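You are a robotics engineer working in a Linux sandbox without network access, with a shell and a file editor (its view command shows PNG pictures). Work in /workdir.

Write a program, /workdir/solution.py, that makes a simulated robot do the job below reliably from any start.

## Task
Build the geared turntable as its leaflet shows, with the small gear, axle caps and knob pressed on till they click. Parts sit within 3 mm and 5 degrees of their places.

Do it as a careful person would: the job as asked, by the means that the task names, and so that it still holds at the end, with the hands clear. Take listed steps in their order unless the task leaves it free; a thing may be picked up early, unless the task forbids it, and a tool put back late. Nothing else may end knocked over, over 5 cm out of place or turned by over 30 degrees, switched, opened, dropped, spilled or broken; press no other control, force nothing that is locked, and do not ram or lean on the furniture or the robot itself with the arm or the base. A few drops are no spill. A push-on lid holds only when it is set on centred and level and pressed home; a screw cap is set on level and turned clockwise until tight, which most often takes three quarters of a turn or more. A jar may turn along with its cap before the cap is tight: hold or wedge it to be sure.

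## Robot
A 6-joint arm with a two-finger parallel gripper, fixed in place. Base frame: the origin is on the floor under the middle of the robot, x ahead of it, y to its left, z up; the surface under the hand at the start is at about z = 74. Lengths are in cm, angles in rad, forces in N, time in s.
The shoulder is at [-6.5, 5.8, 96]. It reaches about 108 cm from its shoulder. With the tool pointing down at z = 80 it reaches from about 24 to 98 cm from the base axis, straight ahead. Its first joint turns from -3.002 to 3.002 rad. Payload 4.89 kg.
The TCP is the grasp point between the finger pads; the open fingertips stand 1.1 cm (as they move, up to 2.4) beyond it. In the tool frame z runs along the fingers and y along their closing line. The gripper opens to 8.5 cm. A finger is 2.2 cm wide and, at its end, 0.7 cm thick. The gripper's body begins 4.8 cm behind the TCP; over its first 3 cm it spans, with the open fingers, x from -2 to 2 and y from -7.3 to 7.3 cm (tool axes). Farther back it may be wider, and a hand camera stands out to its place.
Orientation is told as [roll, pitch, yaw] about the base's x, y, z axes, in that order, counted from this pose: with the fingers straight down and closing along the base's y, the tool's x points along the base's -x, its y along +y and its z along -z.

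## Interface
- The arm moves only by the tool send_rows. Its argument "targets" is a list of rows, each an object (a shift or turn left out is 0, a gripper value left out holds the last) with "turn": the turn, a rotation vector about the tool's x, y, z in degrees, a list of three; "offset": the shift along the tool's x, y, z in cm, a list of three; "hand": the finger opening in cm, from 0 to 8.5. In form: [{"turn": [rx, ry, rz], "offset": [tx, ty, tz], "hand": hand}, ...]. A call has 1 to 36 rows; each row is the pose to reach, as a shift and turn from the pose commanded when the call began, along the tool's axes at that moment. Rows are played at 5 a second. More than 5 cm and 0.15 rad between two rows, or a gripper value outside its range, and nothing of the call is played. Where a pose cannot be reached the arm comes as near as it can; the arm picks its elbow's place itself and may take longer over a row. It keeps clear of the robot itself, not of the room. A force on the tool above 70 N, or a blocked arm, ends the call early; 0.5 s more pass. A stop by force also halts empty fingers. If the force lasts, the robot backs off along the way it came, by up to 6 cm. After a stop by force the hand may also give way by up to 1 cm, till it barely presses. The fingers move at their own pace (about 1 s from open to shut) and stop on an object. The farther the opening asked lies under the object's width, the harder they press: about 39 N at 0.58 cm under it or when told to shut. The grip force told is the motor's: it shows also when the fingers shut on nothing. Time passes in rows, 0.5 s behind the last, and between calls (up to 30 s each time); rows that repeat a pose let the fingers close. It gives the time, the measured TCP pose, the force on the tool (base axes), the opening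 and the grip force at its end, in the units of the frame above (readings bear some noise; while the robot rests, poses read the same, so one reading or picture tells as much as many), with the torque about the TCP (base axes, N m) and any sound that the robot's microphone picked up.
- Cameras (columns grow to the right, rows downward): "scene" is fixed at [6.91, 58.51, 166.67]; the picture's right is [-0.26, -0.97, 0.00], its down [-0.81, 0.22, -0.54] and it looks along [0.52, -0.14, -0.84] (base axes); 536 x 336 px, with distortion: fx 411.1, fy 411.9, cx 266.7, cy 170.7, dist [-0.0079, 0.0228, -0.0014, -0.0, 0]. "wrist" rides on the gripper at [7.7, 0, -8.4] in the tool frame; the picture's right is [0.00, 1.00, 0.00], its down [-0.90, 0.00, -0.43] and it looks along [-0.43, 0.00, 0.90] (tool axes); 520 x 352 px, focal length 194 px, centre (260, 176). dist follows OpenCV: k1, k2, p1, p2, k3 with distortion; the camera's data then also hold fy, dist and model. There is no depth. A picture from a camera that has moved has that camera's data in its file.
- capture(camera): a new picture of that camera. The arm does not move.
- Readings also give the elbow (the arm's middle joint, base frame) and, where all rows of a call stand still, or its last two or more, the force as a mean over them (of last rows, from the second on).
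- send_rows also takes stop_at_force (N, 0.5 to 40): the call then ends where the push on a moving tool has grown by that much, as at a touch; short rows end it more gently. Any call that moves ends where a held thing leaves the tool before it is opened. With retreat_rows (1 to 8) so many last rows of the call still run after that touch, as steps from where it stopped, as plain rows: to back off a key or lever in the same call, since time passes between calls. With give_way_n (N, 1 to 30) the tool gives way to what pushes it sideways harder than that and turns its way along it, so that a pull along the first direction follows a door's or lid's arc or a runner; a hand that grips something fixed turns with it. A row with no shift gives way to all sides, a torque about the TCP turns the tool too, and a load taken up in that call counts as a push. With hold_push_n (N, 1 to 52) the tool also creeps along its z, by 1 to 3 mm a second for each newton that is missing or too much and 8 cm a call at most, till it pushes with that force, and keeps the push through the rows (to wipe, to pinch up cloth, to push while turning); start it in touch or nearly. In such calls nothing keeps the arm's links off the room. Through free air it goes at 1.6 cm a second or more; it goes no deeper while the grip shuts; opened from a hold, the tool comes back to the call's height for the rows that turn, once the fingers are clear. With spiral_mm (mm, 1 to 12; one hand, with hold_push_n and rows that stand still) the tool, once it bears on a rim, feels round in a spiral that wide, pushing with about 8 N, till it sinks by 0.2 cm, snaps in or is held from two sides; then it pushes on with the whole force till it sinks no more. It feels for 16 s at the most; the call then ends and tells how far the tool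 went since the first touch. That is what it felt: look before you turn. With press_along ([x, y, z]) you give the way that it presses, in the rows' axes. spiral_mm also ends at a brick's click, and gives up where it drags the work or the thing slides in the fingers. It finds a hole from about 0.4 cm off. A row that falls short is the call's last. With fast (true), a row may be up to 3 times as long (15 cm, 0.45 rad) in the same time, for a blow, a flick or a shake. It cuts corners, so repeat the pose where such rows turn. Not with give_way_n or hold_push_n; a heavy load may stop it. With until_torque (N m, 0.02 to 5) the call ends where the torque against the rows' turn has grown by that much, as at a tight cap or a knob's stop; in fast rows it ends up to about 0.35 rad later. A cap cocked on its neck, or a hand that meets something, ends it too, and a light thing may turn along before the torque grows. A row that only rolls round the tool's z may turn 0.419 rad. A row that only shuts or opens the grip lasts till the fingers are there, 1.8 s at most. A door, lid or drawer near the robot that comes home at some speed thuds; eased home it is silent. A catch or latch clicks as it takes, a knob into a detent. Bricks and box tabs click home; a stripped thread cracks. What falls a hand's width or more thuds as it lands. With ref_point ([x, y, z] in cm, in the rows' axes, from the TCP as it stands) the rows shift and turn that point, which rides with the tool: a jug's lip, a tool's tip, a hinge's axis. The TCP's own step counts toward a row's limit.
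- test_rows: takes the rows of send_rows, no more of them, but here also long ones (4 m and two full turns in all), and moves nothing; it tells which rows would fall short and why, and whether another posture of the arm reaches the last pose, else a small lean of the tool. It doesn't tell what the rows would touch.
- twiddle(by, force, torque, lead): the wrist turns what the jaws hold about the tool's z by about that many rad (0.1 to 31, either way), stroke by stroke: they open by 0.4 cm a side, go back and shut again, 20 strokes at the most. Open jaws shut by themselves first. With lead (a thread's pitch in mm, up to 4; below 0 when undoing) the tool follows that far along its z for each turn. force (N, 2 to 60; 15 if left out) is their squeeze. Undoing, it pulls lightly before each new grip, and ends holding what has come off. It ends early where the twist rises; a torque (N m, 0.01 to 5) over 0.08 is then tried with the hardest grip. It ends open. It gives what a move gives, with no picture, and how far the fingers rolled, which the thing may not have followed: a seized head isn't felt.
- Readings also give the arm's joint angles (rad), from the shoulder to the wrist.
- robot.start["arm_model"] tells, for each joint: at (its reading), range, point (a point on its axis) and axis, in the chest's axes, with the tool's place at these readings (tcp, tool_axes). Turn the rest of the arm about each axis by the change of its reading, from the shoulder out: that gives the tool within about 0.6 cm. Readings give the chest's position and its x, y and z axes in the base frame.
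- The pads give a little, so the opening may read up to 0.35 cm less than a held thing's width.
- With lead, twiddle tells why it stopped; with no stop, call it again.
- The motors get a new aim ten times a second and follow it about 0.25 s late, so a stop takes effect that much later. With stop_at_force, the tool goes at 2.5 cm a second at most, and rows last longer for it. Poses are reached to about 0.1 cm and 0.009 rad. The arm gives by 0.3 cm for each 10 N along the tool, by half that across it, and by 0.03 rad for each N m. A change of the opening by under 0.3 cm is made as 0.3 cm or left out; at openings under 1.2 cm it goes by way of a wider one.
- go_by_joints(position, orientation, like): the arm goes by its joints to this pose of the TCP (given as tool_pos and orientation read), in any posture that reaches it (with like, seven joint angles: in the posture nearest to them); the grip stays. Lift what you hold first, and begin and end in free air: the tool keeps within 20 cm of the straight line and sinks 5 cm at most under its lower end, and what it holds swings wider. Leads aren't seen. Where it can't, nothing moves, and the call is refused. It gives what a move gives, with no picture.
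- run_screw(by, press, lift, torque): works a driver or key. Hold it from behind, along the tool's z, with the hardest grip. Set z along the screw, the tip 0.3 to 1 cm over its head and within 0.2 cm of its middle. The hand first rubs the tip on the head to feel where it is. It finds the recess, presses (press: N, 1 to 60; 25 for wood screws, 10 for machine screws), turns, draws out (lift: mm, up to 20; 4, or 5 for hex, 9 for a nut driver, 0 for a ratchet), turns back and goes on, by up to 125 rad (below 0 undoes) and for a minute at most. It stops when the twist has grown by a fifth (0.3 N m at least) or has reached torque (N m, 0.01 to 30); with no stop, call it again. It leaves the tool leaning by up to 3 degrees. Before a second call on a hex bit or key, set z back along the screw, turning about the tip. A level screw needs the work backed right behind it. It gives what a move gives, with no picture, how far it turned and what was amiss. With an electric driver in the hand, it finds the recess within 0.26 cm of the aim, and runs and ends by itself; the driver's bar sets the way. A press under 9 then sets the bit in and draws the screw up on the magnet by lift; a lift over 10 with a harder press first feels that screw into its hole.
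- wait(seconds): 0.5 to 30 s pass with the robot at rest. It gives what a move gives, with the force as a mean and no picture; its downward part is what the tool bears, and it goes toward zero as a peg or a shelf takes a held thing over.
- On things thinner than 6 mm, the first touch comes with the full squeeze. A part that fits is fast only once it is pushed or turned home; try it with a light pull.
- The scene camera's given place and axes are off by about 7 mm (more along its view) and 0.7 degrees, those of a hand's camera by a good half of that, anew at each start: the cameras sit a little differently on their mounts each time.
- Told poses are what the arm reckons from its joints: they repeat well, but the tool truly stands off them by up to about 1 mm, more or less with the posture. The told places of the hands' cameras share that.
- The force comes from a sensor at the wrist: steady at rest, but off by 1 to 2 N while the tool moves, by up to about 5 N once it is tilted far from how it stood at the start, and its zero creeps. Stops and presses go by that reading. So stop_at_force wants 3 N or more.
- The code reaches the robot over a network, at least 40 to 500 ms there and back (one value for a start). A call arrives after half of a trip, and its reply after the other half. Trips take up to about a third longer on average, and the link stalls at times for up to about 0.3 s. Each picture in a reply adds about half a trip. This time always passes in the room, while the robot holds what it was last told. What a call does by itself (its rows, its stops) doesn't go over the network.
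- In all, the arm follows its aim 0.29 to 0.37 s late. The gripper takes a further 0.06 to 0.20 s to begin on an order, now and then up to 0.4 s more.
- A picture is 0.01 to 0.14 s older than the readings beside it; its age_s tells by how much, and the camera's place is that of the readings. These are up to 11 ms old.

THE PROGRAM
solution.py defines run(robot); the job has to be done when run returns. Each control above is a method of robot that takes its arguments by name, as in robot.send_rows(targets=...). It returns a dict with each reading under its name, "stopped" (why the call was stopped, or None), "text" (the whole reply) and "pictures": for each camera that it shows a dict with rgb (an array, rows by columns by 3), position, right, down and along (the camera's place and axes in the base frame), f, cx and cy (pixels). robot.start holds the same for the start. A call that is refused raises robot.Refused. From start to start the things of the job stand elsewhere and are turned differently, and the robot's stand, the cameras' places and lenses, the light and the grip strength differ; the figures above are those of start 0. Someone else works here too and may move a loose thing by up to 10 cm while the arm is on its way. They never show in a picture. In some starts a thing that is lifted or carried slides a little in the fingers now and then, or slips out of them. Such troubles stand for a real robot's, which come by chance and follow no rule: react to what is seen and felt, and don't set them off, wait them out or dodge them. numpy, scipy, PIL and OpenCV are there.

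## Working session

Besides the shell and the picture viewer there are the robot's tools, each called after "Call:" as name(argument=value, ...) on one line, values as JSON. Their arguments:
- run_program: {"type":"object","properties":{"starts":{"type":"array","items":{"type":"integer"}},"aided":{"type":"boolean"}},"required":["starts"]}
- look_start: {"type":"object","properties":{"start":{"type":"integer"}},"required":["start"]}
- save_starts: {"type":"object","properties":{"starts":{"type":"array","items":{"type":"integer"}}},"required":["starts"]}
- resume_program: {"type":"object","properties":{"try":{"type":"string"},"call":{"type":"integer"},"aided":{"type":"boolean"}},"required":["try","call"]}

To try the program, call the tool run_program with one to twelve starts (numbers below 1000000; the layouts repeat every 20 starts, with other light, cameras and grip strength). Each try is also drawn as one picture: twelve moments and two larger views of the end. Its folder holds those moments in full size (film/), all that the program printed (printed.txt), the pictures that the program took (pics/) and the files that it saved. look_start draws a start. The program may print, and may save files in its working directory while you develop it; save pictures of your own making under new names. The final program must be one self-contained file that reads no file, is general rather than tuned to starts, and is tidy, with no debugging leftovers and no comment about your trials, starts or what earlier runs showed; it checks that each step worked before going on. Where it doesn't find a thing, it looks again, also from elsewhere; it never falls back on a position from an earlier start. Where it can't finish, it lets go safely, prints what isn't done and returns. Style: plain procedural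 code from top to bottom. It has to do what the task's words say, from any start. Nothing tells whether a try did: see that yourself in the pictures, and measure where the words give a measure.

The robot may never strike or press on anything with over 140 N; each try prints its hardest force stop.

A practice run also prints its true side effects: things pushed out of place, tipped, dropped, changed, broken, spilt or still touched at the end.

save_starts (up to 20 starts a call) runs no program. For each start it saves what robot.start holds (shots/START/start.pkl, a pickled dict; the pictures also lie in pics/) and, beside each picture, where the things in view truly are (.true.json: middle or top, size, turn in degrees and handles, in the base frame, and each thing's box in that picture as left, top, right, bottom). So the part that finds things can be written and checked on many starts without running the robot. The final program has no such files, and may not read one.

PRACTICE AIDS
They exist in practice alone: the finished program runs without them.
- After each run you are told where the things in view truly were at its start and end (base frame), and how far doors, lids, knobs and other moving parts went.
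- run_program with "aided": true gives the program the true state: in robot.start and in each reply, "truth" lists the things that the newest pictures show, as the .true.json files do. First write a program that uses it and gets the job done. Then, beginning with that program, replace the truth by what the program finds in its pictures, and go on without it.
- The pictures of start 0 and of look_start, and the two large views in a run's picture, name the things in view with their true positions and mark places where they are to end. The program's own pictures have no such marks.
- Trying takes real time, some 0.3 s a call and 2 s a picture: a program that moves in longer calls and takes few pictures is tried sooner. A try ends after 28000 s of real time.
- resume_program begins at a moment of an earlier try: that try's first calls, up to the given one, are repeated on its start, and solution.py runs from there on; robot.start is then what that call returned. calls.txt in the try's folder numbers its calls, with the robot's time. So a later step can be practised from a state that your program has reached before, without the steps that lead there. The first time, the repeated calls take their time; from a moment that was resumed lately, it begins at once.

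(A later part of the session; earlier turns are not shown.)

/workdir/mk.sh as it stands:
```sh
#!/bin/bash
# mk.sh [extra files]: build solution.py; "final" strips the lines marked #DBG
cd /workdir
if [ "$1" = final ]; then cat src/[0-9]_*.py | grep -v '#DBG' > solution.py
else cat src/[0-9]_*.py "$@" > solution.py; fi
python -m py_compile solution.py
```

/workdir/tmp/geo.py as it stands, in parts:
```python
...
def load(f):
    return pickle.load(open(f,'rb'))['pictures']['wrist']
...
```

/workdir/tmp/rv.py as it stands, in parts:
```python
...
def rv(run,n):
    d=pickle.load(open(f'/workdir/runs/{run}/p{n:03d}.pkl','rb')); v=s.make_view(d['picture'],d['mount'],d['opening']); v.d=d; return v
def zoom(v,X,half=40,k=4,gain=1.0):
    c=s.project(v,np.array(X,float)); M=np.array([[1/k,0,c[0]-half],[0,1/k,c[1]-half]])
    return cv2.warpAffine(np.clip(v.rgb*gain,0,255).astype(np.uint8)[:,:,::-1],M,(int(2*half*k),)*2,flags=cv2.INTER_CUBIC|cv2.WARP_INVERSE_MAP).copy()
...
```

```bash
cd /workdir; sed -n 1,420p src/3_steps.py
```

```text
# ---------------------------------------------------------------------------------------------
# Keeping track of the base, of what is mounted on it and of the loose parts.
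# ---------------------------------------------------------------------------------------------
SURVEY_HEIGHT = TABLE + 30.0
room = SimpleNamespace(base=None, mounted=[], loose=[], mistaken=[], ground=[])


def on_base(spot, height=0.0):
    """The pose of a place on the base."""
    return np.array([*(room.base[:2] + turned(spot, room.base[3])), DECK + height, room.base[3]])


def apart(a, b):
    return float(np.linalg.norm(a[:2] - b[:2]))


def among(thing, others):
    return any(thing.kind == other.kind and apart(thing.pose, other.pose) < 1.0 + SIZE[thing.kind][0]
               for other in others)


def mounted_parts():
    return [(kind, on_base(spot, SEAT[kind])) for kind, spot in room.mounted]


def top_cover():
    """The uppermost disc that hides the deck, if any."""
    return next((kind for kind, _ in reversed(room.mounted) if kind in ('ring', 'platter')), None)


def obstacles():
    """Everything on the table as upright cylinders (x, y, radius, top)."""
    parts = mounted_parts() + [(thing.kind, thing.pose) for thing in room.loose]
    bodies = [(*pose[:2], SIZE[kind][0], pose[2] + SIZE[kind][1]) for kind, pose in parts]
    pins = [(*on_base(spot)[:2], 0.4, DECK + 2.0) for spot in (*AXLES, KNOB_SHAFT)]
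    deck = [(*on_base((x, y))[:2], 1.3, DECK) for x in np.linspace(-7, 14, 15) for y in np.linspace(-7, 7, 11)]
    return np.array(bodies + pins + deck)


def held_pose():
    return np.append(arm.pos + arm.rot @ arm.held.offset, arm.yaw + arm.held.turn)


def held_outline():
    points = body_points(arm.held.kind, held_pose(), 0.1)
    if arm.held.kind == 'platter':
        points[:, 2] = np.minimum(points[:, 2], held_pose()[2] + 1.2)
    return points


def without(view, bodies):
    """A copy of the view in which some bodies, given as points, are masked out."""
    view = SimpleNamespace(**{**vars(view), 'free': view.free.copy()})
    for points in bodies:
        paint(view.free, project(view, points), 0)
    return view


def scan(view):
    """Bring the list of loose parts up to date with a view."""
    view = without(view, [base_points(room.base, 0.4)] + [body_points(*part, 0.2) for part in mounted_parts()])
    found = [thing for thing in find_parts(view) if apart(thing.pose, room.base) < 70]
    for thing in room.loose:
        plain_to_see = (np.linalg.norm(thing.pose[:3] - view.origin) < 30
                        and in_sight(view, body_points(thing.kind, thing.pose, 2.0)).all())
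        if not plain_to_see and not among(thing, found):
            found.append(thing)
    room.loose = [thing for thing in found if not among(thing, room.mistaken)]
    log_map()  #DBG


def survey(radius):
    """Look over the table along an arc around the robot."""
    room.mistaken = []
    angles = azimuth(room.base) + np.linspace(-0.7, 0.8, 5)
    for angle in angles if azimuth(arm.pos) < angles.mean() else angles[::-1]:
        travel([*(SWIVEL + radius * heading(angle)), SURVEY_HEIGHT], angle, hand=0.0)
        scan(look())


def search_base():
    """Find the base in the scene camera's picture, or else by sweeping the hand over the table."""
    name = 'covered base' if top_cover() else 'base'
    pose, quality = find_base(make_view(arm.robot.capture(camera='scene')['pictures']['scene']), name)
    DBG.calls += 1  #DBG
    for angle in azimuth(arm.pos) + np.array([0, 0.6, -0.6, -1.2, 1.2]):
        if quality > 0.45:
            break
        travel([*(SWIVEL + 50 * heading(angle)), SURVEY_HEIGHT], angle)
        pose, quality = find_base(look(), name)
    if quality <= 0.45:
        raise Setback('the base is not to be seen')
    room.base = pose


def fit_deck(view, guess):
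    """Fit the base in the view of a camera whose height is not known well."""
    best = (guess, 0.0)
    for height in (0.0, 0.7, -0.7, 1.4, -1.4):
        fit = fit_shape(view, 'base', guess + [0, 0, height, 0], reach=3.0, swing=0.06, free_z=True)
        best = max(best, fit, key=lambda fit: fit[1])
        if best[1] > 0.8:
            break
    return best


def calibrate():
    """Look at the base from several sides to learn just how the wrist camera is mounted."""
    sightings = []
    for turn, back, height in ((0, 0, 28), (-1.7, 1, 23), (-1.2, 5, 12.5), (0.6, 1, 12.5), (1.7, 4, 16)):
        yaw = azimuth(room.base) - 0.2 + turn
        travel([*(room.base[:2] + back * heading(yaw)), TABLE + height], yaw, hand=2.0)
        view = look()
        pose, quality = fit_deck(view, room.base)
        dbg('CALVIEW', pose, quality)  #DBG
        if quality < GOOD_FIT:
            raise Setback('it is not where it was')
        sightings.append((view, trace_edges(view, SHAPES['base'], pose), pose))
        room.base = np.array([*pose[:2], DECK, pose[3]])
        if len(sightings) == 1:
            arm.mount, room.base, _ = calibrate_mount(sightings)
    mount, base, worst = calibrate_mount(sightings)
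    dbg('CAL', mount, base, worst)  #DBG
    if worst > 0.5:
        raise Setback('the views of it disagree')
    arm.mount, room.base = mount, base


# ---------------------------------------------------------------------------------------------
# Taking a part from the table.
# ---------------------------------------------------------------------------------------------
# The width between the pads, and the height of the fingertips over the part's foot.
GRIPS = {'knob': (2.4, 0.3), 'battery': (3.0, 1.9), 'sun': (3.3, 0.2), 'bearing': (2.2, 0.15),
         'planet': (4.85, 0.2), 'cap': (1.58, 0.15), 'ring': (0.85, 1.45), 'platter': (4.3, 1.25),
         'rocket': (2.5, 3.4)}
RING_WALL = 6.78
SPARE = 1.3
UPRIGHT_REACH = 85.0


def grasp_point(kind, pose, yaw, lean):
    """Where the TCP has to be to take a part; the ring is taken by its wall."""
    width, height = GRIPS[kind]
    xy = pose[:2] + (RING_WALL * heading(yaw + np.pi / 2) if kind == 'ring' else 0)
    return np.array([*xy, pose[2] + height + 1.1 * np.sin(lean)]) - tip_length(width) * tool_axes(yaw, lean)[:, 2]


def plan_grasp(thing):
    """The yaw and lean that keep the hand clear; it leans only to reach far."""
    kind, pose, others = thing.kind, thing.pose, obstacles()
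    outward = azimuth(pose)
    yaws = outward + np.arange(-2.0, 2.01, 0.125)
    period = SHAPES[kind].period
    if period:
        yaws += wrap(pose[3] + (period / 2 if kind == 'sun' else 0) - yaws, period)
    plans = []
    for yaw in yaws:
        for lean in (0.0, 0.15, 0.25, 0.35, 0.45, 0.55):
            pos = grasp_point(kind, pose, yaw, lean)
            if within_reach(pos + [0, 0, 10], yaw, lean):
                gap = clearance(pos, yaw, lean, GRIPS[kind][0] + SPARE, others)
                turn_cost = 0.15 if apart(pose, SWIVEL) < UPRIGHT_REACH or kind == 'ring' else 1.0
                cost = 3 * max(0, 1.0 - gap) + turn_cost * abs(yaw - outward) + 2 * lean + 0.5 * (lean > 0)
                plans.append((cost, yaw, lean))
                break
    if not plans:
        room.mistaken.append(thing)
        raise Setback('it is out of reach')
    return min(plans)[1:]


def seek(kind):
    """Find a loose part of a kind and make sure of it from above."""
    radii = [60]
    for _ in range(12):
        things = [thing for thing in room.loose if thing.kind == kind]
        if not things:
            if not radii:
                break
            survey(radii.pop(0))
            continue
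        thing = max(things, key=lambda thing: min(thing.quality, 0.6) - 0.001 * apart(thing.pose, room.base))
        yaw = azimuth(thing.pose)
        out = np.clip(apart(thing.pose, SWIVEL) + 2.0, 33.0, UPRIGHT_REACH)
        travel([*(SWIVEL + out * heading(yaw)), CRUISE + 4.0 + 0.5 * SIZE[kind][0]], yaw, hand=GRIPS[kind][0] + SPARE)
        view = look()
        room.loose = [other for other in room.loose if other is not thing]
        scan(view)
        seen = any(other.kind == kind and apart(other.pose, thing.pose) < 1.5 for other in room.loose)
        pose, quality = fit_shape(view, kind, thing.pose, reach=1.5)
        dbg('SEEK', kind, thing.pose, pose, seen, quality)  #DBG
        if quality > (FAINT_FIT if seen else GOOD_FIT):
            room.loose = [other for other in room.loose if apart(other.pose, pose) > SIZE[kind][0]]
            return SimpleNamespace(kind=kind, pose=pose)
    raise Setback('none is to be found on the table')


def take(thing):
    """Grip a part, measure how it sits between the fingers and lift it."""
    kind, (width, height) = thing.kind, GRIPS[thing.kind]
    yaw, lean = plan_grasp(thing)
    pos = grasp_point(kind, thing.pose, yaw, lean)
    dbg('TAKE', kind, thing.pose, 'yaw', yaw, 'lean', lean, 'gap', clearance(pos, yaw, lean, width + SPARE, obstacles()))  #DBG
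    move([*pos[:2], CRUISE + 2.5], yaw, lean)
    move(pos + [0, 0, SIZE[kind][1] - height + 1.0], stride=1.0, stop_at_force=8)
    view = look()
    pose, quality = fit_shape(view, kind, thing.pose, reach=0.5, swing=0.1)
    dbg(' near', pose - thing.pose, quality)  #DBG
    if arm.reply['stopped'] or quality < FAIR_FIT:
        room.mistaken.append(thing)
        raise Setback('it is not where it was')
    pos = grasp_point(kind, pose, yaw, lean)
    move([*pos[:2], arm.pos[2]], yaw, lean)
    shift_by(pos - arm.pos, stride=0.5, stop_at_force=6)
    if arm.pos[2] > pos[2] + 0.3:
        raise Setback('the fingers met something')
    set_hand(0)
    view = look()
    across = arm.rot[:2, 1]
    pose[:2] += across * np.dot(across, arm.pos[:2] - pos[:2])
    gripped, quality = fit_shape(view, kind, pose, reach=0.3, swing=0.1)
    dbg(' gripped', arm.rot.T @ (gripped - pose)[:3], (gripped - pose)[3], quality, 'w', arm.opening)  #DBG
    if abs(arm.opening - width) > 0.3 or quality < FAINT_FIT:
        set_hand(width + SPARE)
        raise Setback('the grip missed')
    if kind == 'ring':
        gripped[3] = ring_phase(view, gripped)
    arm.held = SimpleNamespace(kind=kind, width=arm.opening, sag=0.0, turn=gripped[3] - arm.yaw,
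                               offset=arm.rot.T @ (gripped[:3] - arm.pos))
    room.ground.append(gripped[:2])
    rise()


def let_go():
    """Open the fingers a little and rise."""
    arm.held = None
    set_hand(arm.opening + 1.0)
    rise()


def free_place(lean):
    """The nearest place among the other things with room for the held part and the hand, and the yaw there."""
    ground, others = cv2.convexHull(np.array(room.ground, np.float32)), obstacles()
    radius = max(SIZE[arm.held.kind][0], arm.held.sag)
    best = (np.inf, None, None)
    for xy in np.dstack(np.meshgrid(np.arange(-30, 100, 3.0), np.arange(-90, 90, 3.0))).reshape(-1, 2):
        if cv2.pointPolygonTest(ground, xy.tolist(), False) < 0 or not 40 < apart(xy, SWIVEL) < UPRIGHT_REACH:
            continue
        gap = (np.linalg.norm(others[:, :2] - xy, axis=1) - others[:, 2]).min() - radius
        place_cost = 0.02 * apart(xy, held_pose()) + 0.1 * max(0, 5.0 - gap) ** 2
        for turn in (0.0, 0.4, -0.4) if lean < -0.5 else (0.0, 0.5, -0.5, 1.0, -1.0, 1.5, -1.5):
            yaw = azimuth(xy) + turn
            pos = np.array([*xy, TABLE + min(arm.held.sag, 1.0)]) - tool_axes(yaw, lean) @ arm.held.offset
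            cost = place_cost + 0.15 * abs(turn)
            if cost < best[0] and within_reach(pos + [0, 0, 10], yaw, lean):
                cost += 3 * (2.0 - clearance(pos, yaw, lean, arm.opening + 1.0, others))
                best = min(best, (cost, xy, yaw), key=lambda plan: plan[0])
    return best[1:]


def put_down(lean):
    """Set the held part down on the table with the tool at this lean; gives the place."""
    xy, yaw = free_place(lean)
    kind, sag = arm.held.kind, arm.held.sag
    dbg('PUT DOWN', kind, xy, yaw, lean)  #DBG
    rise()
    carry_to([*xy, CRUISE + sag], yaw, max(lean, 0.0))
    if lean < 0:
        carry_to([*xy, CRUISE + sag], yaw, lean)
    carry_to([*xy, TABLE + sag + 2.0], yaw, lean, stride=1.0, stop_at_force=6)
    if not arm.reply['stopped']:
        shift_by([0, 0, -sag - 2.5], stride=0.2, stop_at_force=4)
    if not sag:
        room.loose.append(SimpleNamespace(kind=kind, pose=np.array([*xy, TABLE, held_pose()[3]]), quality=1.0))
    let_go()
    return np.array([*xy, TABLE + 1.0])


def carry_to(point, yaw, lean=0.0, **options):
    """Bring the held part to a point."""
    return move(np.array(point) - tool_axes(yaw, lean) @ arm.held.offset, yaw, lean, **options)


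def fetch(kind):
    """Take a part with the tool upright; one that needs a leaning tool is first stood nearer."""
    take(seek(kind))
    if arm.lean > 0.07:
        put_down(arm.lean)
        take(seek(kind))
    if arm.lean > 0.07:
        raise Setback('it cannot be taken from above')


# ---------------------------------------------------------------------------------------------
# Standing up a part that has fallen.
# ---------------------------------------------------------------------------------------------
LEAN_RANGE = (-1.15, 0.5)


def stray_blobs(view, kind):
    """Patches of a part's colour that nothing known accounts for."""
    by_colour = BODIES[kind][0] != 'not wood'
    known = [(thing.kind, thing.pose) for thing in room.loose if thing.quality > FAIR_FIT]
    known += [part for part in mounted_parts() if part[0] == kind or not by_colour]
    view = without(view, [body_points(*part, 0.15) for part in known] + ([] if by_colour else [base_points(room.base, 0.3)]))
    return view, [blob for blob in find_blobs(view, kind) if apart(blob.place, room.base) < 70 and apart(blob.place, SWIVEL) < 99]


def inspect(kind, place):
    """Look at a stray from three sides; gives its middle and rotation, or None if it is none."""
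    sightings = []
    for turn in (0.0, -1.5, 1.5):
        outward = azimuth(place)
        out = np.clip(apart(place, SWIVEL), 36.0, UPRIGHT_REACH - 2.0)
        xy = SWIVEL + out * heading(outward) - 2.0 * heading(outward + turn)
        travel([*xy, CRUISE + 2.5 + 0.8 * SIZE[kind][0]], outward + turn, hand=6.0)
        view, blobs = stray_blobs(look(), kind)
        blobs = [blob for blob in blobs if apart(blob.place, place) < 5]
        if blobs:
            sightings.append((view, min(blobs, key=lambda blob: apart(blob.place, place))))
            place = sightings[0][1].place
        elif not sightings:
            return None
    if len(sightings) < 2:
        return None
    middle, rotation, error = fit_stray(kind, sightings)
    dbg('STRAY', kind, middle, rotation.as_matrix()[:, 2], error, len(sightings))  #DBG
    log_truth(kind, middle)  #DBG
    return (middle, rotation.as_matrix()) if error < 1.2 and TABLE - 0.3 < middle[2] < DECK + 6 else None


def plan_righting(kind, middle, axes):
    """How to grip a stray across its axis, and the lean at which to set it down.

    One that is upside down is first laid on its side.
    """
    width, top, others = GRIPS[kind][0], axes[:, 2], obstacles()
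    floor = max(TABLE, middle[2] + (hull_points(kind) @ axes[2]).min())
    plans = []
    for yaw in azimuth(middle) - 0.2 + np.arange(-2.9, 2.91, 0.05):
        across = np.append(heading(yaw + np.pi / 2), 0.0) @ axes
        askew = np.sort(np.abs(across[:2]))[0] + abs(across[2]) if kind == 'battery' else abs(across[2])
        tilt = (np.arctan2(-top[:2] @ heading(yaw), top[2]) + 0.6) % (2 * np.pi) - 0.6
        turn = tilt if tilt < 2.4 else tilt - np.pi / 2
        for lean in (0.0, 0.25, LEAN_RANGE[1]):
            tips = np.array([*middle[:2], max(middle[2] - 0.6, floor + 0.15 + 1.1 * np.sin(lean))])
            tips[:2] += RING_WALL * heading(yaw + np.pi / 2) * (kind == 'ring')
            pos = tips - tip_length(width) * tool_axes(yaw, lean)[:, 2]
            if askew < 0.4 and within_reach(pos + [0, 0, 10], yaw, lean):
                release = np.clip(lean - turn, *LEAN_RANGE)
                cost = (4 * askew + 2 * abs(lean - turn - release) + 0.3 * lean + 0.05 * abs(yaw - azimuth(middle))
                        + 3 * max(0, 0.6 - clearance(pos, yaw, lean, width + SPARE, others)))
                plans.append((cost, pos, yaw, lean, release))
    if not plans:
        raise Setback('it has fallen out of reach')
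    return min(plans, key=lambda plan: plan[0])[1:]


def right(kind, middle, axes):
    """Grip a stray, turn it toward upright and set it down; gives the place and where its top then points."""
    width = GRIPS[kind][0]
    pos, yaw, lean, release = plan_righting(kind, middle, axes)
    dbg('RIGHT', kind, pos, yaw, lean, release, clearance(pos, yaw, lean, width + SPARE, obstacles()))  #DBG
    sag = np.linalg.norm(hull_points(kind), axis=1).max()
    travel([*pos[:2], max(CRUISE + 2.5, pos[2] + 5.0)], yaw, hand=width + SPARE)
    move(arm.pos, yaw, lean)
    move(pos + [0, 0, 3.5], yaw, lean, stride=1.0, stop_at_force=6)
    if not arm.reply['stopped']:
        shift_by(pos - arm.pos, stride=0.3, stop_at_force=4)
    if arm.reply['stopped']:
        shift_by([0, 0, 0.25])
    set_hand(0)
    dbg(' gripped stray', arm.pos - pos, arm.opening)  #DBG
    if not 0.5 * width < arm.opening < width + 1.0:
        let_go()
        raise Setback('the grip missed')
    arm.held = SimpleNamespace(kind=kind, width=arm.opening, sag=sag, turn=0.0, offset=arm.rot.T @ (middle - arm.pos))
    top = arm.rot.T @ axes[:, 2]
    place = put_down(release)
    top = arm.rot @ top
    move(arm.pos, arm.yaw, 0.0)
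    return place, top


# ---------------------------------------------------------------------------------------------
# Mounting a part.
# ---------------------------------------------------------------------------------------------
# Heights of a part's foot over the deck: where it first meets its place, and where it is home.
MEET = {'knob': 1.4, 'battery': 0.0, 'sun': 1.4, 'bearing': 1.95, 'planet': 1.3, 'cap': 1.95,
        'ring': 1.25, 'platter': 3.0, 'rocket': 5.0}
SEAT = {'knob': 0.1, 'battery': -1.6, 'sun': 0.1, 'bearing': 0.1, 'planet': 0.1, 'cap': 1.3,
        'ring': 0.0, 'platter': 2.4, 'rocket': 3.5}
PRESS_FITS = ('knob', 'sun', 'bearing', 'cap')


def sight_base(view):
    """Measure anew where the base is, by its deck or else by the disc that covers the deck.

    Tells whether it was near its old place; if not, it is searched for in the whole view.
    """
    cover = top_cover()
    bodies = [body_points(*part, 0.1) for part in mounted_parts() if part[0] not in ('ring', 'platter')]
    view = without(view, bodies if cover != 'platter' else [])
    if cover:
        pose, quality = fit_shape(view, cover, on_base(MIDDLE, SEAT[cover]), reach=1.0)
    else:
        pose, quality = fit_shape(view, 'base', room.base, reach=0.7, swing=0.03, free_z=True)
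    dbg(' base', pose - room.base, quality)  #DBG
    near = quality > (FAIR_FIT if cover else GOOD_FIT)
    if not near:
        pose, quality = find_base(view, 'covered base' if cover else 'base')
        dbg(' base found', pose, quality)  #DBG
    if near or quality > GOOD_FIT:
        room.base = np.array([*pose[:2], DECK, pose[3]])
    return near


def check_grip(view):
```

```bash
cd /workdir; sed -n 420,640p src/3_steps.py; cat tmp/dbg.py; cat tmp/exp5.py; cat tmp/ed.py; cat tmp/lg.sh; cat tmp/rv.py; cat tmp/vis.py; ls runs | tail -30
```

```text
def check_grip(view):
    """Make sure that the held part has not slid between the fingers."""
    expected = held_pose()
    pose, quality = fit_shape(view, arm.held.kind, expected, reach=0.4, swing=0.1)
    dbg(' in hand', arm.rot.T @ (pose - expected)[:3], (pose - expected)[3], quality)  #DBG
    if quality < FAINT_FIT or apart(pose, expected) > 0.13:
        raise Setback('it slid between the fingers')
    arm.held.turn += pose[3] - expected[3]


def mounting_yaw(spot, direction=None, period=None):
    """A yaw that keeps the hand clear; it also turns the held part to a direction, if one is given."""
    kind = arm.held.kind
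    place = on_base(spot, SEAT[kind])
    yaws = azimuth(place) + np.arange(-2.0, 2.01, 0.125)
    if period:
        yaws += wrap(direction - arm.held.turn - yaws, period)
    others = obstacles()
    others = others[np.linalg.norm(others[:, :2] - place[:2], axis=1) > 0.1]

    def cost(yaw):
        pos = place[:3] - tool_axes(yaw) @ arm.held.offset
        gap = clearance(pos, yaw, 0.0, arm.opening + 1.0, others)
        return 3 * max(0, 1.0 - gap) + 0.15 * abs(yaw - azimuth(place))

    return min(yaws, key=cost)


def hover(spot, yaw):
    """Hold the part near its place and measure the base; gives the view."""
    kind = arm.held.kind
    first = (6.5, 7.0) if kind == 'platter' else (4.0, 0.0)
    for beyond, height in (first, first, (9.0, 16.0), first):
        carry_to([*(on_base(spot)[:2] + beyond * heading(yaw)), CRUISE + height], yaw)
        view = look()
        check_grip(view)
        view = without(view, [] if kind == 'ring' else [held_outline()])
        if sight_base(view) and (beyond, height) == first:
            return view
    raise Setback('the base is not to be seen')


def tooth_direction(view, kind, spot):
    pose, quality = fit_shape(view, kind, on_base(spot, SEAT[kind]), reach=0.2)
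    dbg(' teeth', kind, pose - on_base(spot), quality)  #DBG
    return pose[3], quality


def required_turn(view, spot):
    """The direction in which the held part has to point, and after which turn that repeats."""
    if arm.held.kind == 'battery':
        return room.base[3], np.pi / 2
    if arm.held.kind == 'planet':
        sun, _ = tooth_direction(view, 'sun', MIDDLE)
        outward = room.base[3] + np.arctan2(spot[1], spot[0])
        return outward + np.pi + (SUN_TEETH * (outward - sun) - np.pi) / PLANET_TEETH, 2 * np.pi / PLANET_TEETH
    if arm.held.kind == 'ring':
        total = 0
        for axle, angle in zip(AXLES, AXLE_ANGLES):
            planet, quality = tooth_direction(view, 'planet', axle)
            outward = room.base[3] + angle
            total += quality ** 2 * np.exp(1j * (RING_TEETH * outward - PLANET_TEETH * (outward - planet) + np.pi))
            dbg('  ring wants', np.degrees(wrap(RING_TEETH * outward - PLANET_TEETH * (outward - planet) + np.pi) / 48))  #DBG
        return np.angle(total) / RING_TEETH, 2 * np.pi / RING_TEETH
    return None, None


def height_over_seat():
    return held_pose()[2] - DECK - SEAT[arm.held.kind]


def lower():
    """Lower the held part until it bears."""
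    shift_by([0, 0, -height_over_seat() - 0.25], stride=0.15, stop_at_force=4)
    dbg(' LOWERED', height_over_seat(), arm.reply.get('heard'))  #DBG


def feel_round():
    send([{}] * 3, hold_push_n=10, spiral_mm=3)
    dbg(' SPIRAL', height_over_seat(), arm.reply['stopped'], arm.reply.get('heard'))  #DBG


def twist(teeth):
    """Turn the held gear to and fro about its own axis under a light push, so that it meshes."""
    swing = np.degrees(np.pi / teeth)
    rows = [{'turn': [0, 0, share * swing]} for share in (0.3, 0.6, 0.9, 0.6, 0.3, 0, -0.3, -0.6, -0.9, -0.6, -0.3, 0, 0)]
    send(rows, hold_push_n=4, ref_point=arm.held.offset.tolist())
    dbg(' TWIST', height_over_seat(), arm.reply['stopped'], arm.reply.get('heard'))  #DBG


def insert(place, yaw):
    """Set the held part into its place, as far as a light push takes it."""
    kind, arm.clicked = arm.held.kind, False
    carry_to([*place[:2], DECK + max(MEET[kind] + 0.6, 2.8)], yaw, stride=1.5)
    dbg(' aligned', held_pose() - place)  #DBG
    lower()
    if kind in PRESS_FITS:
        if height_over_seat() > 0.15:
            feel_round()
            if not arm.reply['stopped']:
                raise Setback('it does not find its pin')
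        return
    for _ in range(2):
        if height_over_seat() > 0.2:
            feel_round()
        if height_over_seat() > 0.2 and kind in ('planet', 'ring'):
            twist(PLANET_TEETH if kind == 'planet' else RING_TEETH)
    if height_over_seat() > 0.2:
        raise Setback('it does not go in')


def press_home(kind):
    """Let go of a part that sits on its pin and press it home with the fingertips."""
    foot = held_pose()
    top = DECK + SEAT[kind] + SIZE[kind][1]
    arm.held = None
    set_hand(arm.opening + 1.0)
    opening = 1.2 if kind == 'bearing' else 0.0
    move([*foot[:2], foot[2] + SIZE[kind][1] + 0.9 + tip_length(opening)], stride=1.0)
    set_hand(opening)
    shift_by([0, 0, top + tip_length(opening) - 0.3 - arm.pos[2]], stride=0.2, stop_at_force=4)
    dbg(' ON TOP', arm.pos[2] - tip_length(opening) - top)  #DBG
    for force in (15, 24, 33, 42, 52):
        send([{}] * 8, hold_push_n=force, give_way_n=2)
        dbg(' PRESS', force, arm.pos[2] - tip_length(opening) - top, arm.reply.get('heard'))  #DBG
        home = arm.pos[2] - tip_length(opening) < top + 0.15 and (arm.clicked or kind == 'bearing')
        if home:
            break
    rise()
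    if not home:
        raise Setback('it does not go home')


def check_mounted(kind, spot):
    """Look whether a part sits in its place."""
    yaw = arm.yaw
    move([*(on_base(spot)[:2] + 4.0 * heading(yaw)), max(arm.pos[2], DECK + SEAT[kind] + SIZE[kind][1] + 4.0)], yaw)
    view = look()
    if kind not in ('ring', 'platter'):
        sight_base(view)
    room.mounted.append((kind, spot))
    place = on_base(spot, SEAT[kind])
    pose, quality = fit_shape(view, kind, place, reach=0.6)
    dbg(' CHECK', kind, pose - place, quality, fit_shape(view, kind, pose, reach=0.1, swing=0.02, free_z=True)[0] - place)  #DBG
    log_truth(kind, place)  #DBG


def mount(kind, spot):
    fetch(kind)
    view = hover(spot, mounting_yaw(spot))
    place = on_base(spot, SEAT[kind])
    yaw = mounting_yaw(spot, *required_turn(view, spot))
    if abs(yaw - arm.yaw) > 0.3:
        carry_to([*place[:2], CRUISE], yaw)
    insert(place, yaw)
    if kind in PRESS_FITS:
        press_home(kind)
    else:
        let_go()
    check_mounted(kind, spot)


# ---------------------------------------------------------------------------------------------
# The job.
# ---------------------------------------------------------------------------------------------
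STEPS = ([('knob', KNOB_SHAFT), ('battery', BAY), ('sun', MIDDLE)]
         + [(kind, axle) for kind in ('bearing', 'planet', 'cap') for axle in AXLES]
         + [('ring', MIDDLE), ('platter', MIDDLE), ('rocket', MIDDLE)])


def free_hand():
    """Stand whatever is held on the table and rise."""
    try:
        if arm.held:
            put_down(arm.lean)
    except Setback:
        pass
    travel([*arm.pos[:2], max(arm.pos[2], CRUISE + 6.0)], arm.yaw, arm.lean)
    if room.base is not None:
        scan(look())


def attempt(what, tries, step, *arguments):
    """Try a step a few times; tells whether it worked."""
    for _ in range(tries):
        try:
            step(*arguments)
            return True
        except (Setback, arm.robot.Refused) as reason:
            print(f'{what}: {reason}')
            dbg('SETBACK', what, reason)  #DBG
            free_hand()
    return False


def get_bearings():
    search_base()
    calibrate()
    survey(50)
    room.ground += [*base_points(room.base)[:, :2], *(thing.pose[:2] for thing in room.loose if thing.quality > 0.7)]


def run(robot):
    arm.robot = robot
    note(robot.start)
    room.ground = [arm.pos[:2]]
    if not attempt('base', 4, get_bearings):
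        print('Not done: the base was not found, nothing is built.')
        return
    for number, (kind, spot) in enumerate(STEPS):
        if not attempt(kind, 4, mount, kind, spot):
            print('Not done:', ', '.join(kind for kind, _ in STEPS[number:]))
            return
    print('The turntable is built.')


import pickle, sys
np.set_printoptions(precision=3, suppress=True, linewidth=220)
DBG = SimpleNamespace(n=0, verbose=False, calls=0, file=None)


def dbg(*a):
    if DBG.file is None:
        DBG.file = open('log.txt', 'w')
    print(*a, file=DBG.file, flush=True)


def log_reply(r):
    DBG.calls += 1
    if 'truth' in r:
        DBG.truth = r['truth']
    extra = {k: (v[:110] if isinstance(v, str) else v) for k, v in r.items() if v and k not in (
        't', 'tool_pos', 'orientation', 'force', 'wrist_torque', 'grip_width', 'grip_force', 'joint angles', 'elbow',
        "joints allow a turn about the tool's z of", 'chest position', 'chest axes', 'truth', 'pictures', 'text', 'arm_model')
        and not k.startswith('stopped in')}
    dbg('   .', r['t'], r['tool_pos'], r['orientation'], 'F', r['force'], 'T', r['wrist_torque'], 'w', r['grip_width'], r['grip_force'], extra or '')


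def log_picture(p):
    DBG.n += 1
    DBG.calls += 1
    pickle.dump(dict(picture=p, mount=arm.mount, opening=arm.opening, pos=arm.pos, rot=arm.rot, truth=getattr(DBG, 'truth', None), base=room.base, mounted=room.mounted, held=arm.held and dict(vars(arm.held))), open(f'p{DBG.n:03d}.pkl', 'wb'))
    dbg('   picture', DBG.n, 'call', DBG.calls - 1)


def log_candidate(kind, pose, quality):
    DBG.cands = getattr(DBG, 'cands', []) + [(kind, pose, quality)]


NAMES = {'planet gear': 'planet', 'axle cap': 'cap', 'small gear': 'sun', 'platter': 'platter', 'model rocket': 'rocket', 'speed knob': 'knob', 'axle bearing': 'bearing', 'battery': 'battery', 'ring gear': 'ring'}


def log_map():
    dbg('MAP', ' '.join(f'{t.kind[:4]}({t.pose[0]:.0f},{t.pose[1]:.0f})' for t in sorted(room.loose, key=lambda t: t.kind)))


def log_truth(kind, place):
    T = [t for t in getattr(DBG, 'truth', []) if NAMES.get(t['name']) == kind and np.linalg.norm(t['centre'][:2] - place[:2]) < 3]
    dbg(' TRUE', [((t['centre'][:2] - place[:2]).round(2), t['yaw'], t['tilt'], round(t['foot_top_z'][0] - place[2], 2), t['centre'][2]) for t in T])


def run(robot):
    """Turn parts over on purpose, to see their undersides and to practise standing them up."""
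    arm.robot = robot
    note(robot.start)
    room.ground = [arm.pos[:2]]
    attempt('base', 4, get_bearings)
    for kind in ('cap', 'battery', 'knob', 'planet', 'sun', 'rocket'):
        try:
            thing = seek(kind)
            place, top = thing.pose[:3] + [0, 0, 1], np.array([0, 0, -1.0])
            for n in range(2 if kind != 'rocket' else 1):
                found = inspect(kind, place)
                if not found:
                    dbg('NOT FOUND', kind); break
                middle, axes = found
                if axes[:, 2] @ top < 0:
                    axes = axes * [1, -1, -1]
                place, top = right(kind, middle, axes)
            found = inspect(kind, place)
            if found:
                middle, axes = found
                travel([*middle[:2], middle[2] + SIZE[kind][1] / 2 + 3.4], azimuth(middle), hand=GRIPS[kind][0] + SPARE)
                look(); dbg('UNDERSIDE', kind, DBG.n, middle)
                room.loose.append(SimpleNamespace(kind=kind, pose=np.r_[middle[:2], TABLE, 0], quality=0.5))
                room.loose[-1].kind = 'battery'
        except (Setback, robot.Refused) as e:
            dbg('SETBACK', kind, e); free_hand()
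V,M,S,H='/workdir/src/1_vision.py','/workdir/src/2_motion.py','/workdir/src/3_steps.py','/workdir/src/0_head.py'
def sub(p,a,b):
    t=open(p).read(); assert t.count(a)==1,(p,t.count(a),a); open(p,'w').write(t.replace(a,b))
def redo(p,name,new):
    """replace the top-level def 'name'"""
    import re
    t=open(p).read(); m=re.search(r'^def %s\(.*?(?=^\S|\Z)'%name,t[t.index('def %s('%name):].replace('def','def',1),re.S|re.M)
    a=t.index('def %s('%name); m=re.search(r'\n\n\n(?=\S)|\Z',t[a:]); b=a+m.start()
    open(p,'w').write(t[:a]+new.strip('\n')+('\n' if m.group()=='' else '')+t[b:] if new.strip() else t[:a]+t[a+m.end():])
#!/bin/bash
# lg.sh run pattern : filtered log
grep -v '^   \.\|^   picture\|^CALVIEW\|^MAP' /workdir/runs/$1/log.txt | sed 's/\(\.[0-9][0-9][0-9]\)[0-9]*/\1/g; s/np.float64//g; s/array//g; s/; the commanded pose.*one//; s/stopped in row//' | cut -c1-${W:-150}
from vis import *
np.set_printoptions(precision=3,suppress=True,linewidth=200)
def rv(run,n):
    d=pickle.load(open(f'/workdir/runs/{run}/p{n:03d}.pkl','rb')); v=s.make_view(d['picture'],d['mount'],d['opening']); v.d=d; return v
def zoom(v,X,half=40,k=4,gain=1.0):
    c=s.project(v,np.array(X,float)); M=np.array([[1/k,0,c[0]-half],[0,1/k,c[1]-half]])
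    return cv2.warpAffine(np.clip(v.rgb*gain,0,255).astype(np.uint8)[:,:,::-1],M,(int(2*half*k),)*2,flags=cv2.INTER_CUBIC|cv2.WARP_INVERSE_MAP).copy()
def athand(v,z=2.6,**kw): return zoom(v,v.d['pos']+v.d['rot']@[0,0,z],**kw)
import sys; sys.path.insert(0,'/workdir')
from geo import *
import solution as s
def show(v,name,pose,half=None,k=4,gain=1.0):
    e=s.trace_edges(v,s.SHAPES[name],pose); px=s.project(v,e.points)
    if len(px)==0: return np.zeros((100,100,3),np.uint8)
    c=(px.min(0)+px.max(0))/2; half=half or (px.max(0)-px.min(0)).max()/2+6
    size=int(2*half*k); M=np.array([[1/k,0,c[0]-half],[0,1/k,c[1]-half]])
    im=cv2.warpAffine(np.clip(v.rgb*gain,0,255).astype(np.uint8)[:,:,::-1],M,(size,size),flags=cv2.INTER_CUBIC|cv2.WARP_INVERSE_MAP).copy()
    for p,f,ok in zip(px,e.found,e.clear):
        a=((p-c+half)*k).round().astype(int); b=((f-c+half)*k).round().astype(int)
        good=ok and np.linalg.norm(p-f)<.55
        cv2.circle(im,tuple(map(int,a)),1,(0,255,0) if good else (0,0,255),-1)
        if ok and not good: cv2.line(im,tuple(map(int,a)),tuple(map(int,b)),(0,255,255),1)
    return im
007_start11
007_start13
007_start17
007_start2
007_start3
007_start4
007_start7
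008_start2
009_start2
010_start2
011_start6
012_start6
013_start6
014_start1
014_start6
015_start0
015_start3
015_start4
015_start5
015_start6
015_start7
016_start1
016_start10
016_start11
016_start12
016_start13
016_start2
016_start8
016_start9
017_start8
```

View /workdir/start0/pics/000_scene.png

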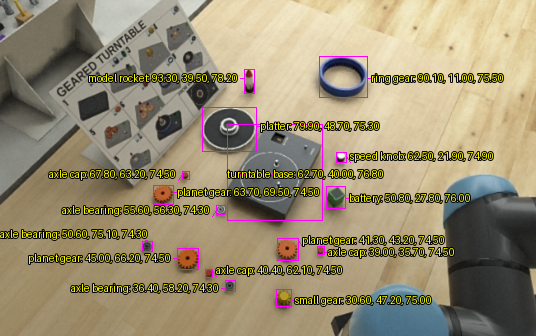

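```bash
cd /workdir; W=170 tmp/lg.sh 017_start8 | head -120; grep -n "picture\|STRAY\|UNDERSIDE\|RIGHT" runs/017_start8/log.txt | cut -c1-60 | awk '{printf "%s | ", $0} END {print ""}' | sed 's/  */ /g; s/[0-9]*: picture //g; s/ call [0-9]*//g' | cut -c1-3000
```

```text
CAL [-0.672  0.023  0.28   0.007  0.002 -0.   ] [61.896 27.405 77.6    5.517] 0.186
SEEK cap [46.858 17.047 74.     0.   ] [47.055 17.006 74.     0.   ] True 0.895
STRAY cap [47.039 16.975 74.812] [ 0.118 -0.382  0.917] 0.513 3
 TRUE [(([0.06, 0.03]), 99.0, 0, (-0.81), 74.5)]
RIGHT cap [47.039 16.975 76.642] -1.257 0.0 -1.15 1.352
 gripped stray [-0.029 -0.005 -0.012] 1.55
PUT DOWN cap [39. 24.] 1.028 -1.15
STRAY cap [38.884 23.808 74.9  ] [-0.404 -0.912 -0.063] 0.658 3
 TRUE [(([0.02, 0.09]), 165.0, 86, (-1.2), 74.8)]
RIGHT cap [38.437 22.733 76.901] 1.176 0.5 -1.134 1.509
 gripped stray [-0.057  0.007 -0.051] 1.49
PUT DOWN cap [39. 24.] 1.028 -1.134
STRAY cap [38.87  23.918 74.846] [ 0.209 -0.334  0.919] 0.629 3
 TRUE [(([0.03, 0.08]), 81.0, 180, (-0.85), 74.5)]
UNDERSIDE cap 21 [38.87  23.918 74.846]
SEEK battery [78.641 16.003 74.     0.075] [78.826 15.893 74.     0.069] True 0.837
STRAY battery [78.815 15.898 76.12 ] [-0.042  0.038  0.998] 0.676 3
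 TRUE [(([0.08, 0.  ]), 4.0, 0, (-2.12), 76.0)]
RIGHT battery [78.865 14.758 77.609] 1.614 0.5 -1.031 1.496
 gripped stray [ 0.075  0.042 -0.019] 3.01
PUT DOWN battery [42. 33.] 0.741 -1.031
STRAY battery [41.917 32.833 75.53 ] [-0.744 -0.668 -0.013] 0.410 3
 TRUE [(([0.08, 0.07]), -48.0, 90, (-1.53), 75.5)]
RIGHT battery [41.075 32.063 77.018] 0.740 0.5 -1.083 1.728
 gripped stray [-0.015 -0.013  0.002] 3.01
PUT DOWN battery [42. 33.] 0.741 -1.083
SETBACK battery it slipped out of the fingers
SEEK knob [54.671  9.792 74.     0.   ] [54.611  9.756 74.     0.   ] True 1.0
STRAY knob [54.597  9.781 74.887] [ 0.016 -0.002  1.   ] 0.133 3
 TRUE [(([ 0.1 , -0.08]), 160.0, 0, (-0.89), 74.9)]
RIGHT knob [53.448  9.898 76.792] -0.101 0.5 -1.054 2.0
 gripped stray [ 0.072 -0.008  0.008] 2.36
PUT DOWN knob [45. 36.] 1.145 -1.054
STRAY knob [45.022 35.902 75.138] [ 0.401  0.916 -0.003] 0.527 3
 TRUE [(([0.08, 0.1 ]), 156.0, 90, (-1.34), 75.2)]
RIGHT knob [44.775 35.36  76.873] 1.143 0.25 -1.15 1.118
 gripped stray [-0.055  0.03  -0.033] 2.36
PUT DOWN knob [54. 39.] 1.082 -1.15
STRAY knob [53.974 39.16  74.926] [ 0.002 -0.02   1.   ] 0.152 3
 TRUE []
UNDERSIDE knob 40 [53.974 39.16  74.926]
SEEK planet [67.877 43.912 74.     0.187] [68.128 43.805 74.     0.194] True 0.751
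STRAY planet [68.119 43.851 74.483] [-0.093  0.036 -0.995] 0.305 3
 TRUE []
RIGHT planet [67.17  44.236 76.551] -0.385 0.5 -0.971 1.131
 gripped stray [-0.     0.024  0.019] 4.87
PUT DOWN planet [45. 15.] -0.032 -0.971
STRAY planet [45.114 14.603 76.47 ] [ 0.998 -0.056  0.003] 0.260 3
 TRUE []
RIGHT planet [44.091 14.647 77.744] -0.042 0.5 -1.073 1.967
 gripped stray [ 0.029 -0.087  0.016] 4.84
PUT DOWN planet [45. 15.] -0.032 -1.073
STRAY planet [44.965 14.957 74.787] [ 0.231 -0.17   0.958] 0.457 3
 TRUE []
UNDERSIDE planet 51 [44.965 14.957 74.787]
SEEK sun [37.427 38.258 74.     0.015] [37.471 38.355 74.     0.01 ] True 0.777
STRAY sun [37.349 38.443 75.067] [-0.183  0.155  0.971] 0.335 3
 TRUE []
RIGHT sun [37.792 38.067 76.744] 2.436 0.25 -1.078 2.0
 gripped stray [-0.052  0.003  0.046] 3.35
PUT DOWN sun [36. 33.] 0.832 -1.078
STRAY sun [37.867 34.971 75.063] [-0.002 -0.115 -0.993] 0.368 3
 TRUE []
RIGHT sun [37.844 34.39  76.739] 1.531 0.25 -1.15 2.0
 gripped stray [-0.014  0.01  -0.019] 3.35
PUT DOWN sun [36. 33.] 0.832 -1.15
STRAY sun [36.049 33.552 75.679] [-0.652 -0.758 -0.014] 0.346 3
 TRUE []
UNDERSIDE sun 62 [36.049 33.552 75.679]
SEEK rocket [73.864  5.72  74.     0.   ] [73.811  5.788 74.     0.   ] True 0.951
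NOT FOUND rocket
1 | 2 | 3 | 4 | 5 | 6 | 7 | 8 | 9 | 10 | 11 | 12 | 13 | 14 | 44:STRAY cap [47.039 16.975 74.812] [ 0.118 -0.382 0.917] 0 | 46:RIGHT cap [47.039 16.975 76.642] -1.2578002106428947 0.0 | 15 | 16 | 17 | 70:STRAY cap [38.884 23.808 74.9 ] [-0.404 -0.912 -0.063] 0 | 72:RIGHT cap [38.437 22.733 76.901] 1.1766590416720084 0.5 - | 18 | 19 | 20 | 95:STRAY cap [38.87 23.918 74.846] [ 0.209 -0.334 0.919] 0 | 21 | 99:UNDERSIDE cap 21 [38.87 23.918 74.846] | 22 | 23 | 24 | 25 | 112:STRAY battery [78.815 15.898 76.12 ] [-0.042 0.038 0.9 | 114:RIGHT battery [78.865 14.758 77.609] 1.61495888146124 0. | 26 | 27 | 28 | 137:STRAY battery [41.917 32.833 75.53 ] [-0.744 -0.668 -0.0 | 139:RIGHT battery [41.075 32.063 77.018] 0.7405678506646751 | 29 | 30 | 31 | 32 | 33 | 163:STRAY knob [54.597 9.781 74.887] [ 0.016 -0.002 1. ] | 165:RIGHT knob [53.448 9.898 76.792] -0.10138387719286601 0 | 34 | 35 | 36 | 188:STRAY knob [45.022 35.902 75.138] [ 0.401 0.916 -0.003] | 190:RIGHT knob [44.775 35.36 76.873] 1.1437823355375172 0.2 | 37 | 38 | 39 | 213:STRAY knob [53.974 39.16 74.926] [ 0.002 -0.02 1. ] | 40 | 217:UNDERSIDE knob 40 [53.974 39.16 74.926] | 41 | 42 | 43 | 44 | 230:STRAY planet [68.119 43.851 74.483] [-0.093 0.036 -0.99 | 232:RIGHT planet [67.17 44.236 76.551] -0.3853107560506364 | 45 | 46 | 47 | 255:STRAY planet [45.114 14.603 76.47 ] [ 0.998 -0.056 0.00 | 257:RIGHT planet [44.091 14.647 77.744] -0.04268670211089859 | 48 | 49 | 50 | 280:STRAY planet [44.965 14.957 74.787] [ 0.231 -0.17 0.95 | 51 | 284:UNDERSIDE planet 51 [44.965 14.957 74.787] | 52 | 53 | 54 | 55 | 297:STRAY sun [37.349 38.443 75.067] [-0.183 0.155 0.971] | 299:RIGHT sun [37.792 38.067 76.744] 2.436693782940927 0.25 | 56 | 57 | 58 | 322:STRAY sun [37.867 34.971 75.063] [-0.002 -0.115 -0.993] | 324:RIGHT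 sun [37.844 34.39 76.739] 1.531807213056312 0.25 | 59 | 60 | 61 | 347:STRAY sun [36.049 33.552 75.679] [-0.652 -0.758 -0.014] | 62 | 351:UNDERSIDE sun 62 [36.049 33.552 75.679] | 63 | 64 | 65 | 
```

```bash
cd /workdir; ./mk.sh tmp/dbg.py; cd tmp; cat > t_a.py <<'E'
from rv import *
R='017_start8'
rows=[]
for ns,X,h in (((56,57,58,59),[37.87,34.97,75.06],45),((60,61,62,53),[36.05,33.55,75.7],45),((18,20,21,15),[38.87,23.9,74.8],30),((48,50,51,42),[44.96,14.96,74.8],55)):
    r=[]
    for n in ns:
        v=rv(R,n); P=X
        if n==59: P=[36.05,33.55,75.7]
        if n==53: P=[37.35,38.44,75]
        if n==42: P=[68.12,43.85,74.5]
        r.append(cv2.resize(zoom(v,P,half=h),(260,260)))
    rows.append(np.hstack(r))
cv2.imwrite('o.png',np.vstack(rows))
E
python t_a.py
```

```text
(no output)
```

View /workdir/tmp/o.png

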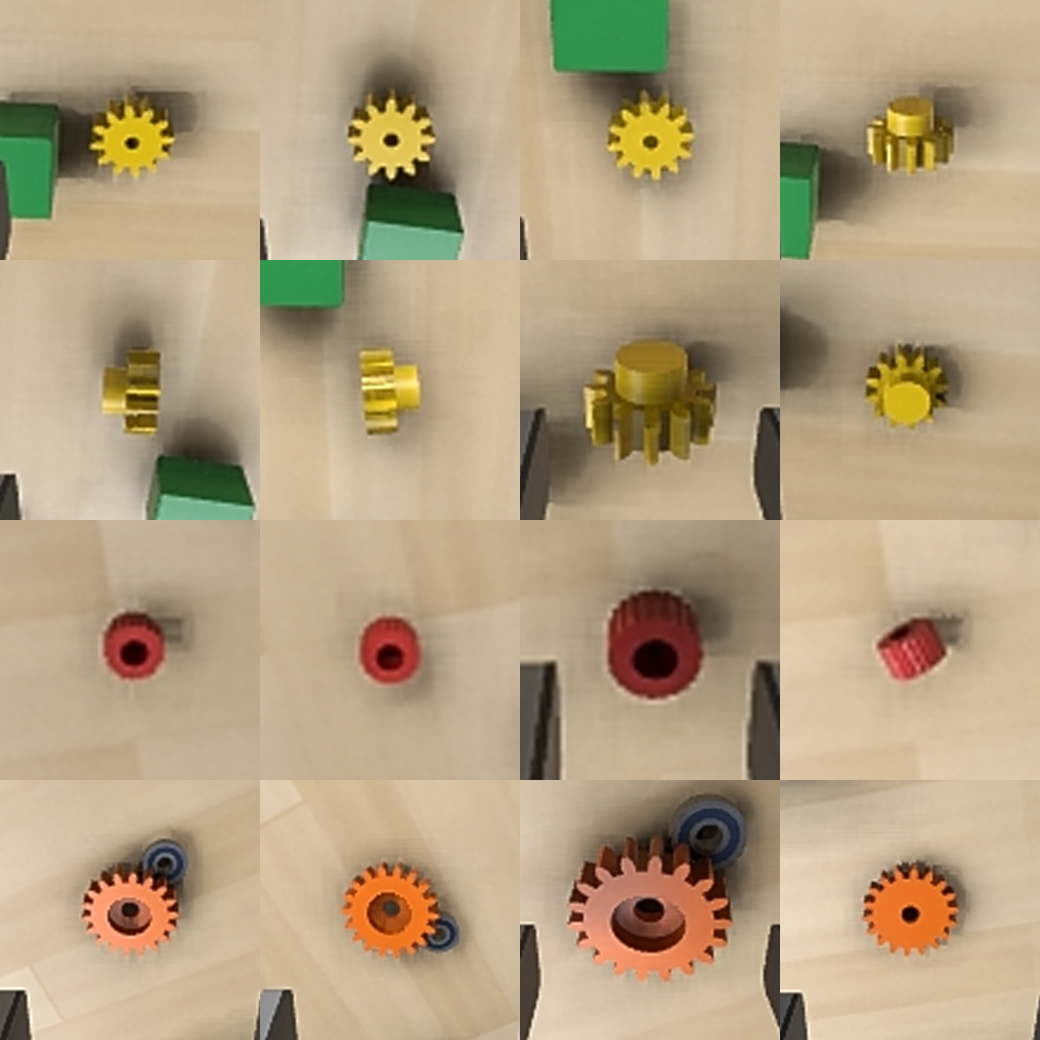

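```bash
cd /workdir; grep -n "^MAP" runs/017_start8/log.txt | cut -c1-300; cd tmp; python - <<'E'
from rv import *
import json
for n in range(6,11):
    v=rv('017_start8',n)
    print(n,[(t['name'],np.round(t['centre'],1).tolist()) for t in v.d['truth'] if 'bearing' in t['name']])
print([ (t['name'],t.get('centre') or t.get('middle')) for t in json.load(open('/workdir/shots/8/pics/000_scene.true.json'))] if 0 else '')
E
ls /workdir/shots/8 /workdir/shots/8/pics; ls /workdir/runs/017_start8 | head -5
```

```text
20:MAP bear(43,47) bear(57,70) bear(1,38) bear(70,57) cap(46,52) cap(33,24) knob(14,74) plan(30,59) plan(49,43) plan(68,44) sun(38,38)
23:MAP batt(79,16) bear(42,16) bear(43,47) bear(85,46) bear(57,70) bear(1,38) bear(70,57) cap(47,17) cap(33,24) cap(46,52) knob(55,10) knob(74,6) knob(14,74) plan(30,59) plan(49,43) plan(68,44) plat(84,30) sun(37,38)
26:MAP batt(79,16) bear(43,47) bear(57,70) bear(42,16) bear(85,46) bear(1,38) bear(70,57) cap(47,17) cap(33,24) cap(45,52) knob(55,10) knob(74,6) knob(14,74) plan(49,43) plan(30,59) plan(68,44) plat(84,30) ring(97,13) rock(74,6) sun(37,38)
29:MAP batt(79,16) bear(42,16) bear(43,47) bear(71,59) bear(57,70) bear(85,46) bear(1,38) cap(47,17) cap(45,52) cap(33,24) knob(55,10) knob(74,6) knob(14,74) plan(48,43) plan(68,44) plan(30,59) plat(84,30) ring(97,13) rock(74,6) sun(37,38)
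32:MAP batt(79,16) batt(79,16) bear(42,16) bear(43,47) bear(71,59) bear(57,70) bear(85,46) bear(1,38) cap(47,17) cap(45,52) cap(33,24) knob(54,10) knob(37,-5) knob(74,6) knob(14,74) plan(48,43) plan(68,44) plan(30,59) plat(84,29) ring(97,13) rock(74,6) sun(37,38)
35:MAP batt(79,16) bear(43,47) bear(42,16) bear(71,59) bear(57,70) bear(85,46) bear(1,38) cap(47,17) cap(33,24) cap(45,52) knob(55,10) knob(37,-5) knob(74,6) knob(14,74) plan(49,43) plan(68,44) plan(30,59) plat(84,29) ring(97,13) rock(74,6) sun(37,38)
103:MAP batt(79,16) batt(39,24) bear(43,47) bear(42,16) bear(71,59) bear(57,70) bear(85,46) bear(1,38) cap(33,24) cap(45,52) knob(55,10) knob(37,-5) knob(14,74) plan(49,43) plan(68,44) plan(30,59) plat(84,29) ring(97,13) rock(74,6) sun(37,38)
151:MAP batt(42,32) batt(39,24) bear(43,47) bear(42,16) bear(71,59) bear(57,70) bear(85,46) bear(1,38) cap(45,52) cap(33,24) knob(55,10) knob(37,-5) knob(14,74) plan(49,43) plan(68,44) plan(30,59) plat(84,29) ring(97,13) rock(74,6) sun(37,38)
154:MAP batt(42,32) batt(39,24) bear(42,16) bear(43,47) bear(71,59) bear(57,70) bear(85,46) bear(1,38) cap(45,52) cap(33,24) knob(55,10) knob(37,-5) knob(14,74) plan(49,43) plan(68,44) plan(30,59) plat(84,29) ring(97,13) rock(74,6) sun(37,38)
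221:MAP batt(42,32) batt(39,24) batt(54,39) bear(57,70) bear(42,16) bear(43,47) bear(71,59) bear(85,46) bear(1,38) cap(45,52) cap(33,24) knob(37,-5) knob(14,74) plan(68,44) plan(49,43) plan(30,59) plat(84,29) ring(97,13) rock(74,6) sun(37,38)
288:MAP batt(39,24) batt(54,39) batt(45,15) bear(43,47) bear(57,70) bear(42,16) bear(71,59) bear(85,46) bear(1,38) cap(39,24) cap(46,52) cap(33,24) knob(54,39) knob(37,-5) knob(14,74) plan(30,59) plan(49,43) plat(84,29) ring(97,13) rock(74,6) sun(37,38)
355:MAP batt(39,24) batt(54,39) batt(45,15) batt(36,34) bear(43,47) bear(57,70) bear(42,16) bear(71,59) bear(85,46) bear(1,38) cap(39,24) cap(46,52) cap(33,24) knob(54,39) knob(37,-5) knob(14,74) plan(30,59) plan(49,43) plat(84,29) ring(97,13) rock(74,6)
6 [('axle bearing', [43.4, 46.9, 74.3]), ('axle bearing', [57.4, 69.7, 74.3]), ('axle bearing', [42.2, 15.6, 74.3])]
7 [('axle bearing', [43.4, 46.9, 74.3]), ('axle bearing', [57.4, 69.7, 74.3]), ('axle bearing', [42.2, 15.6, 74.3])]
8 [('axle bearing', [43.4, 46.9, 74.3]), ('axle bearing', [57.4, 69.7, 74.3]), ('axle bearing', [42.2, 15.6, 74.3])]
9 [('axle bearing', [43.4, 46.9, 74.3]), ('axle bearing', [57.4, 69.7, 74.3]), ('axle bearing', [42.2, 15.6, 74.3])]
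10 [('axle bearing', [43.4, 46.9, 74.3]), ('axle bearing', [57.4, 69.7, 74.3]), ('axle bearing', [42.2, 15.6, 74.3])]

/workdir/shots/8:
pics
start.pkl

/workdir/shots/8/pics:
000_scene.json
000_scene.png
000_scene.true.json
000_wrist.json
000_wrist.png
000_wrist.true.json
calls.txt
film
film.png
log.txt
p001.pkl
```

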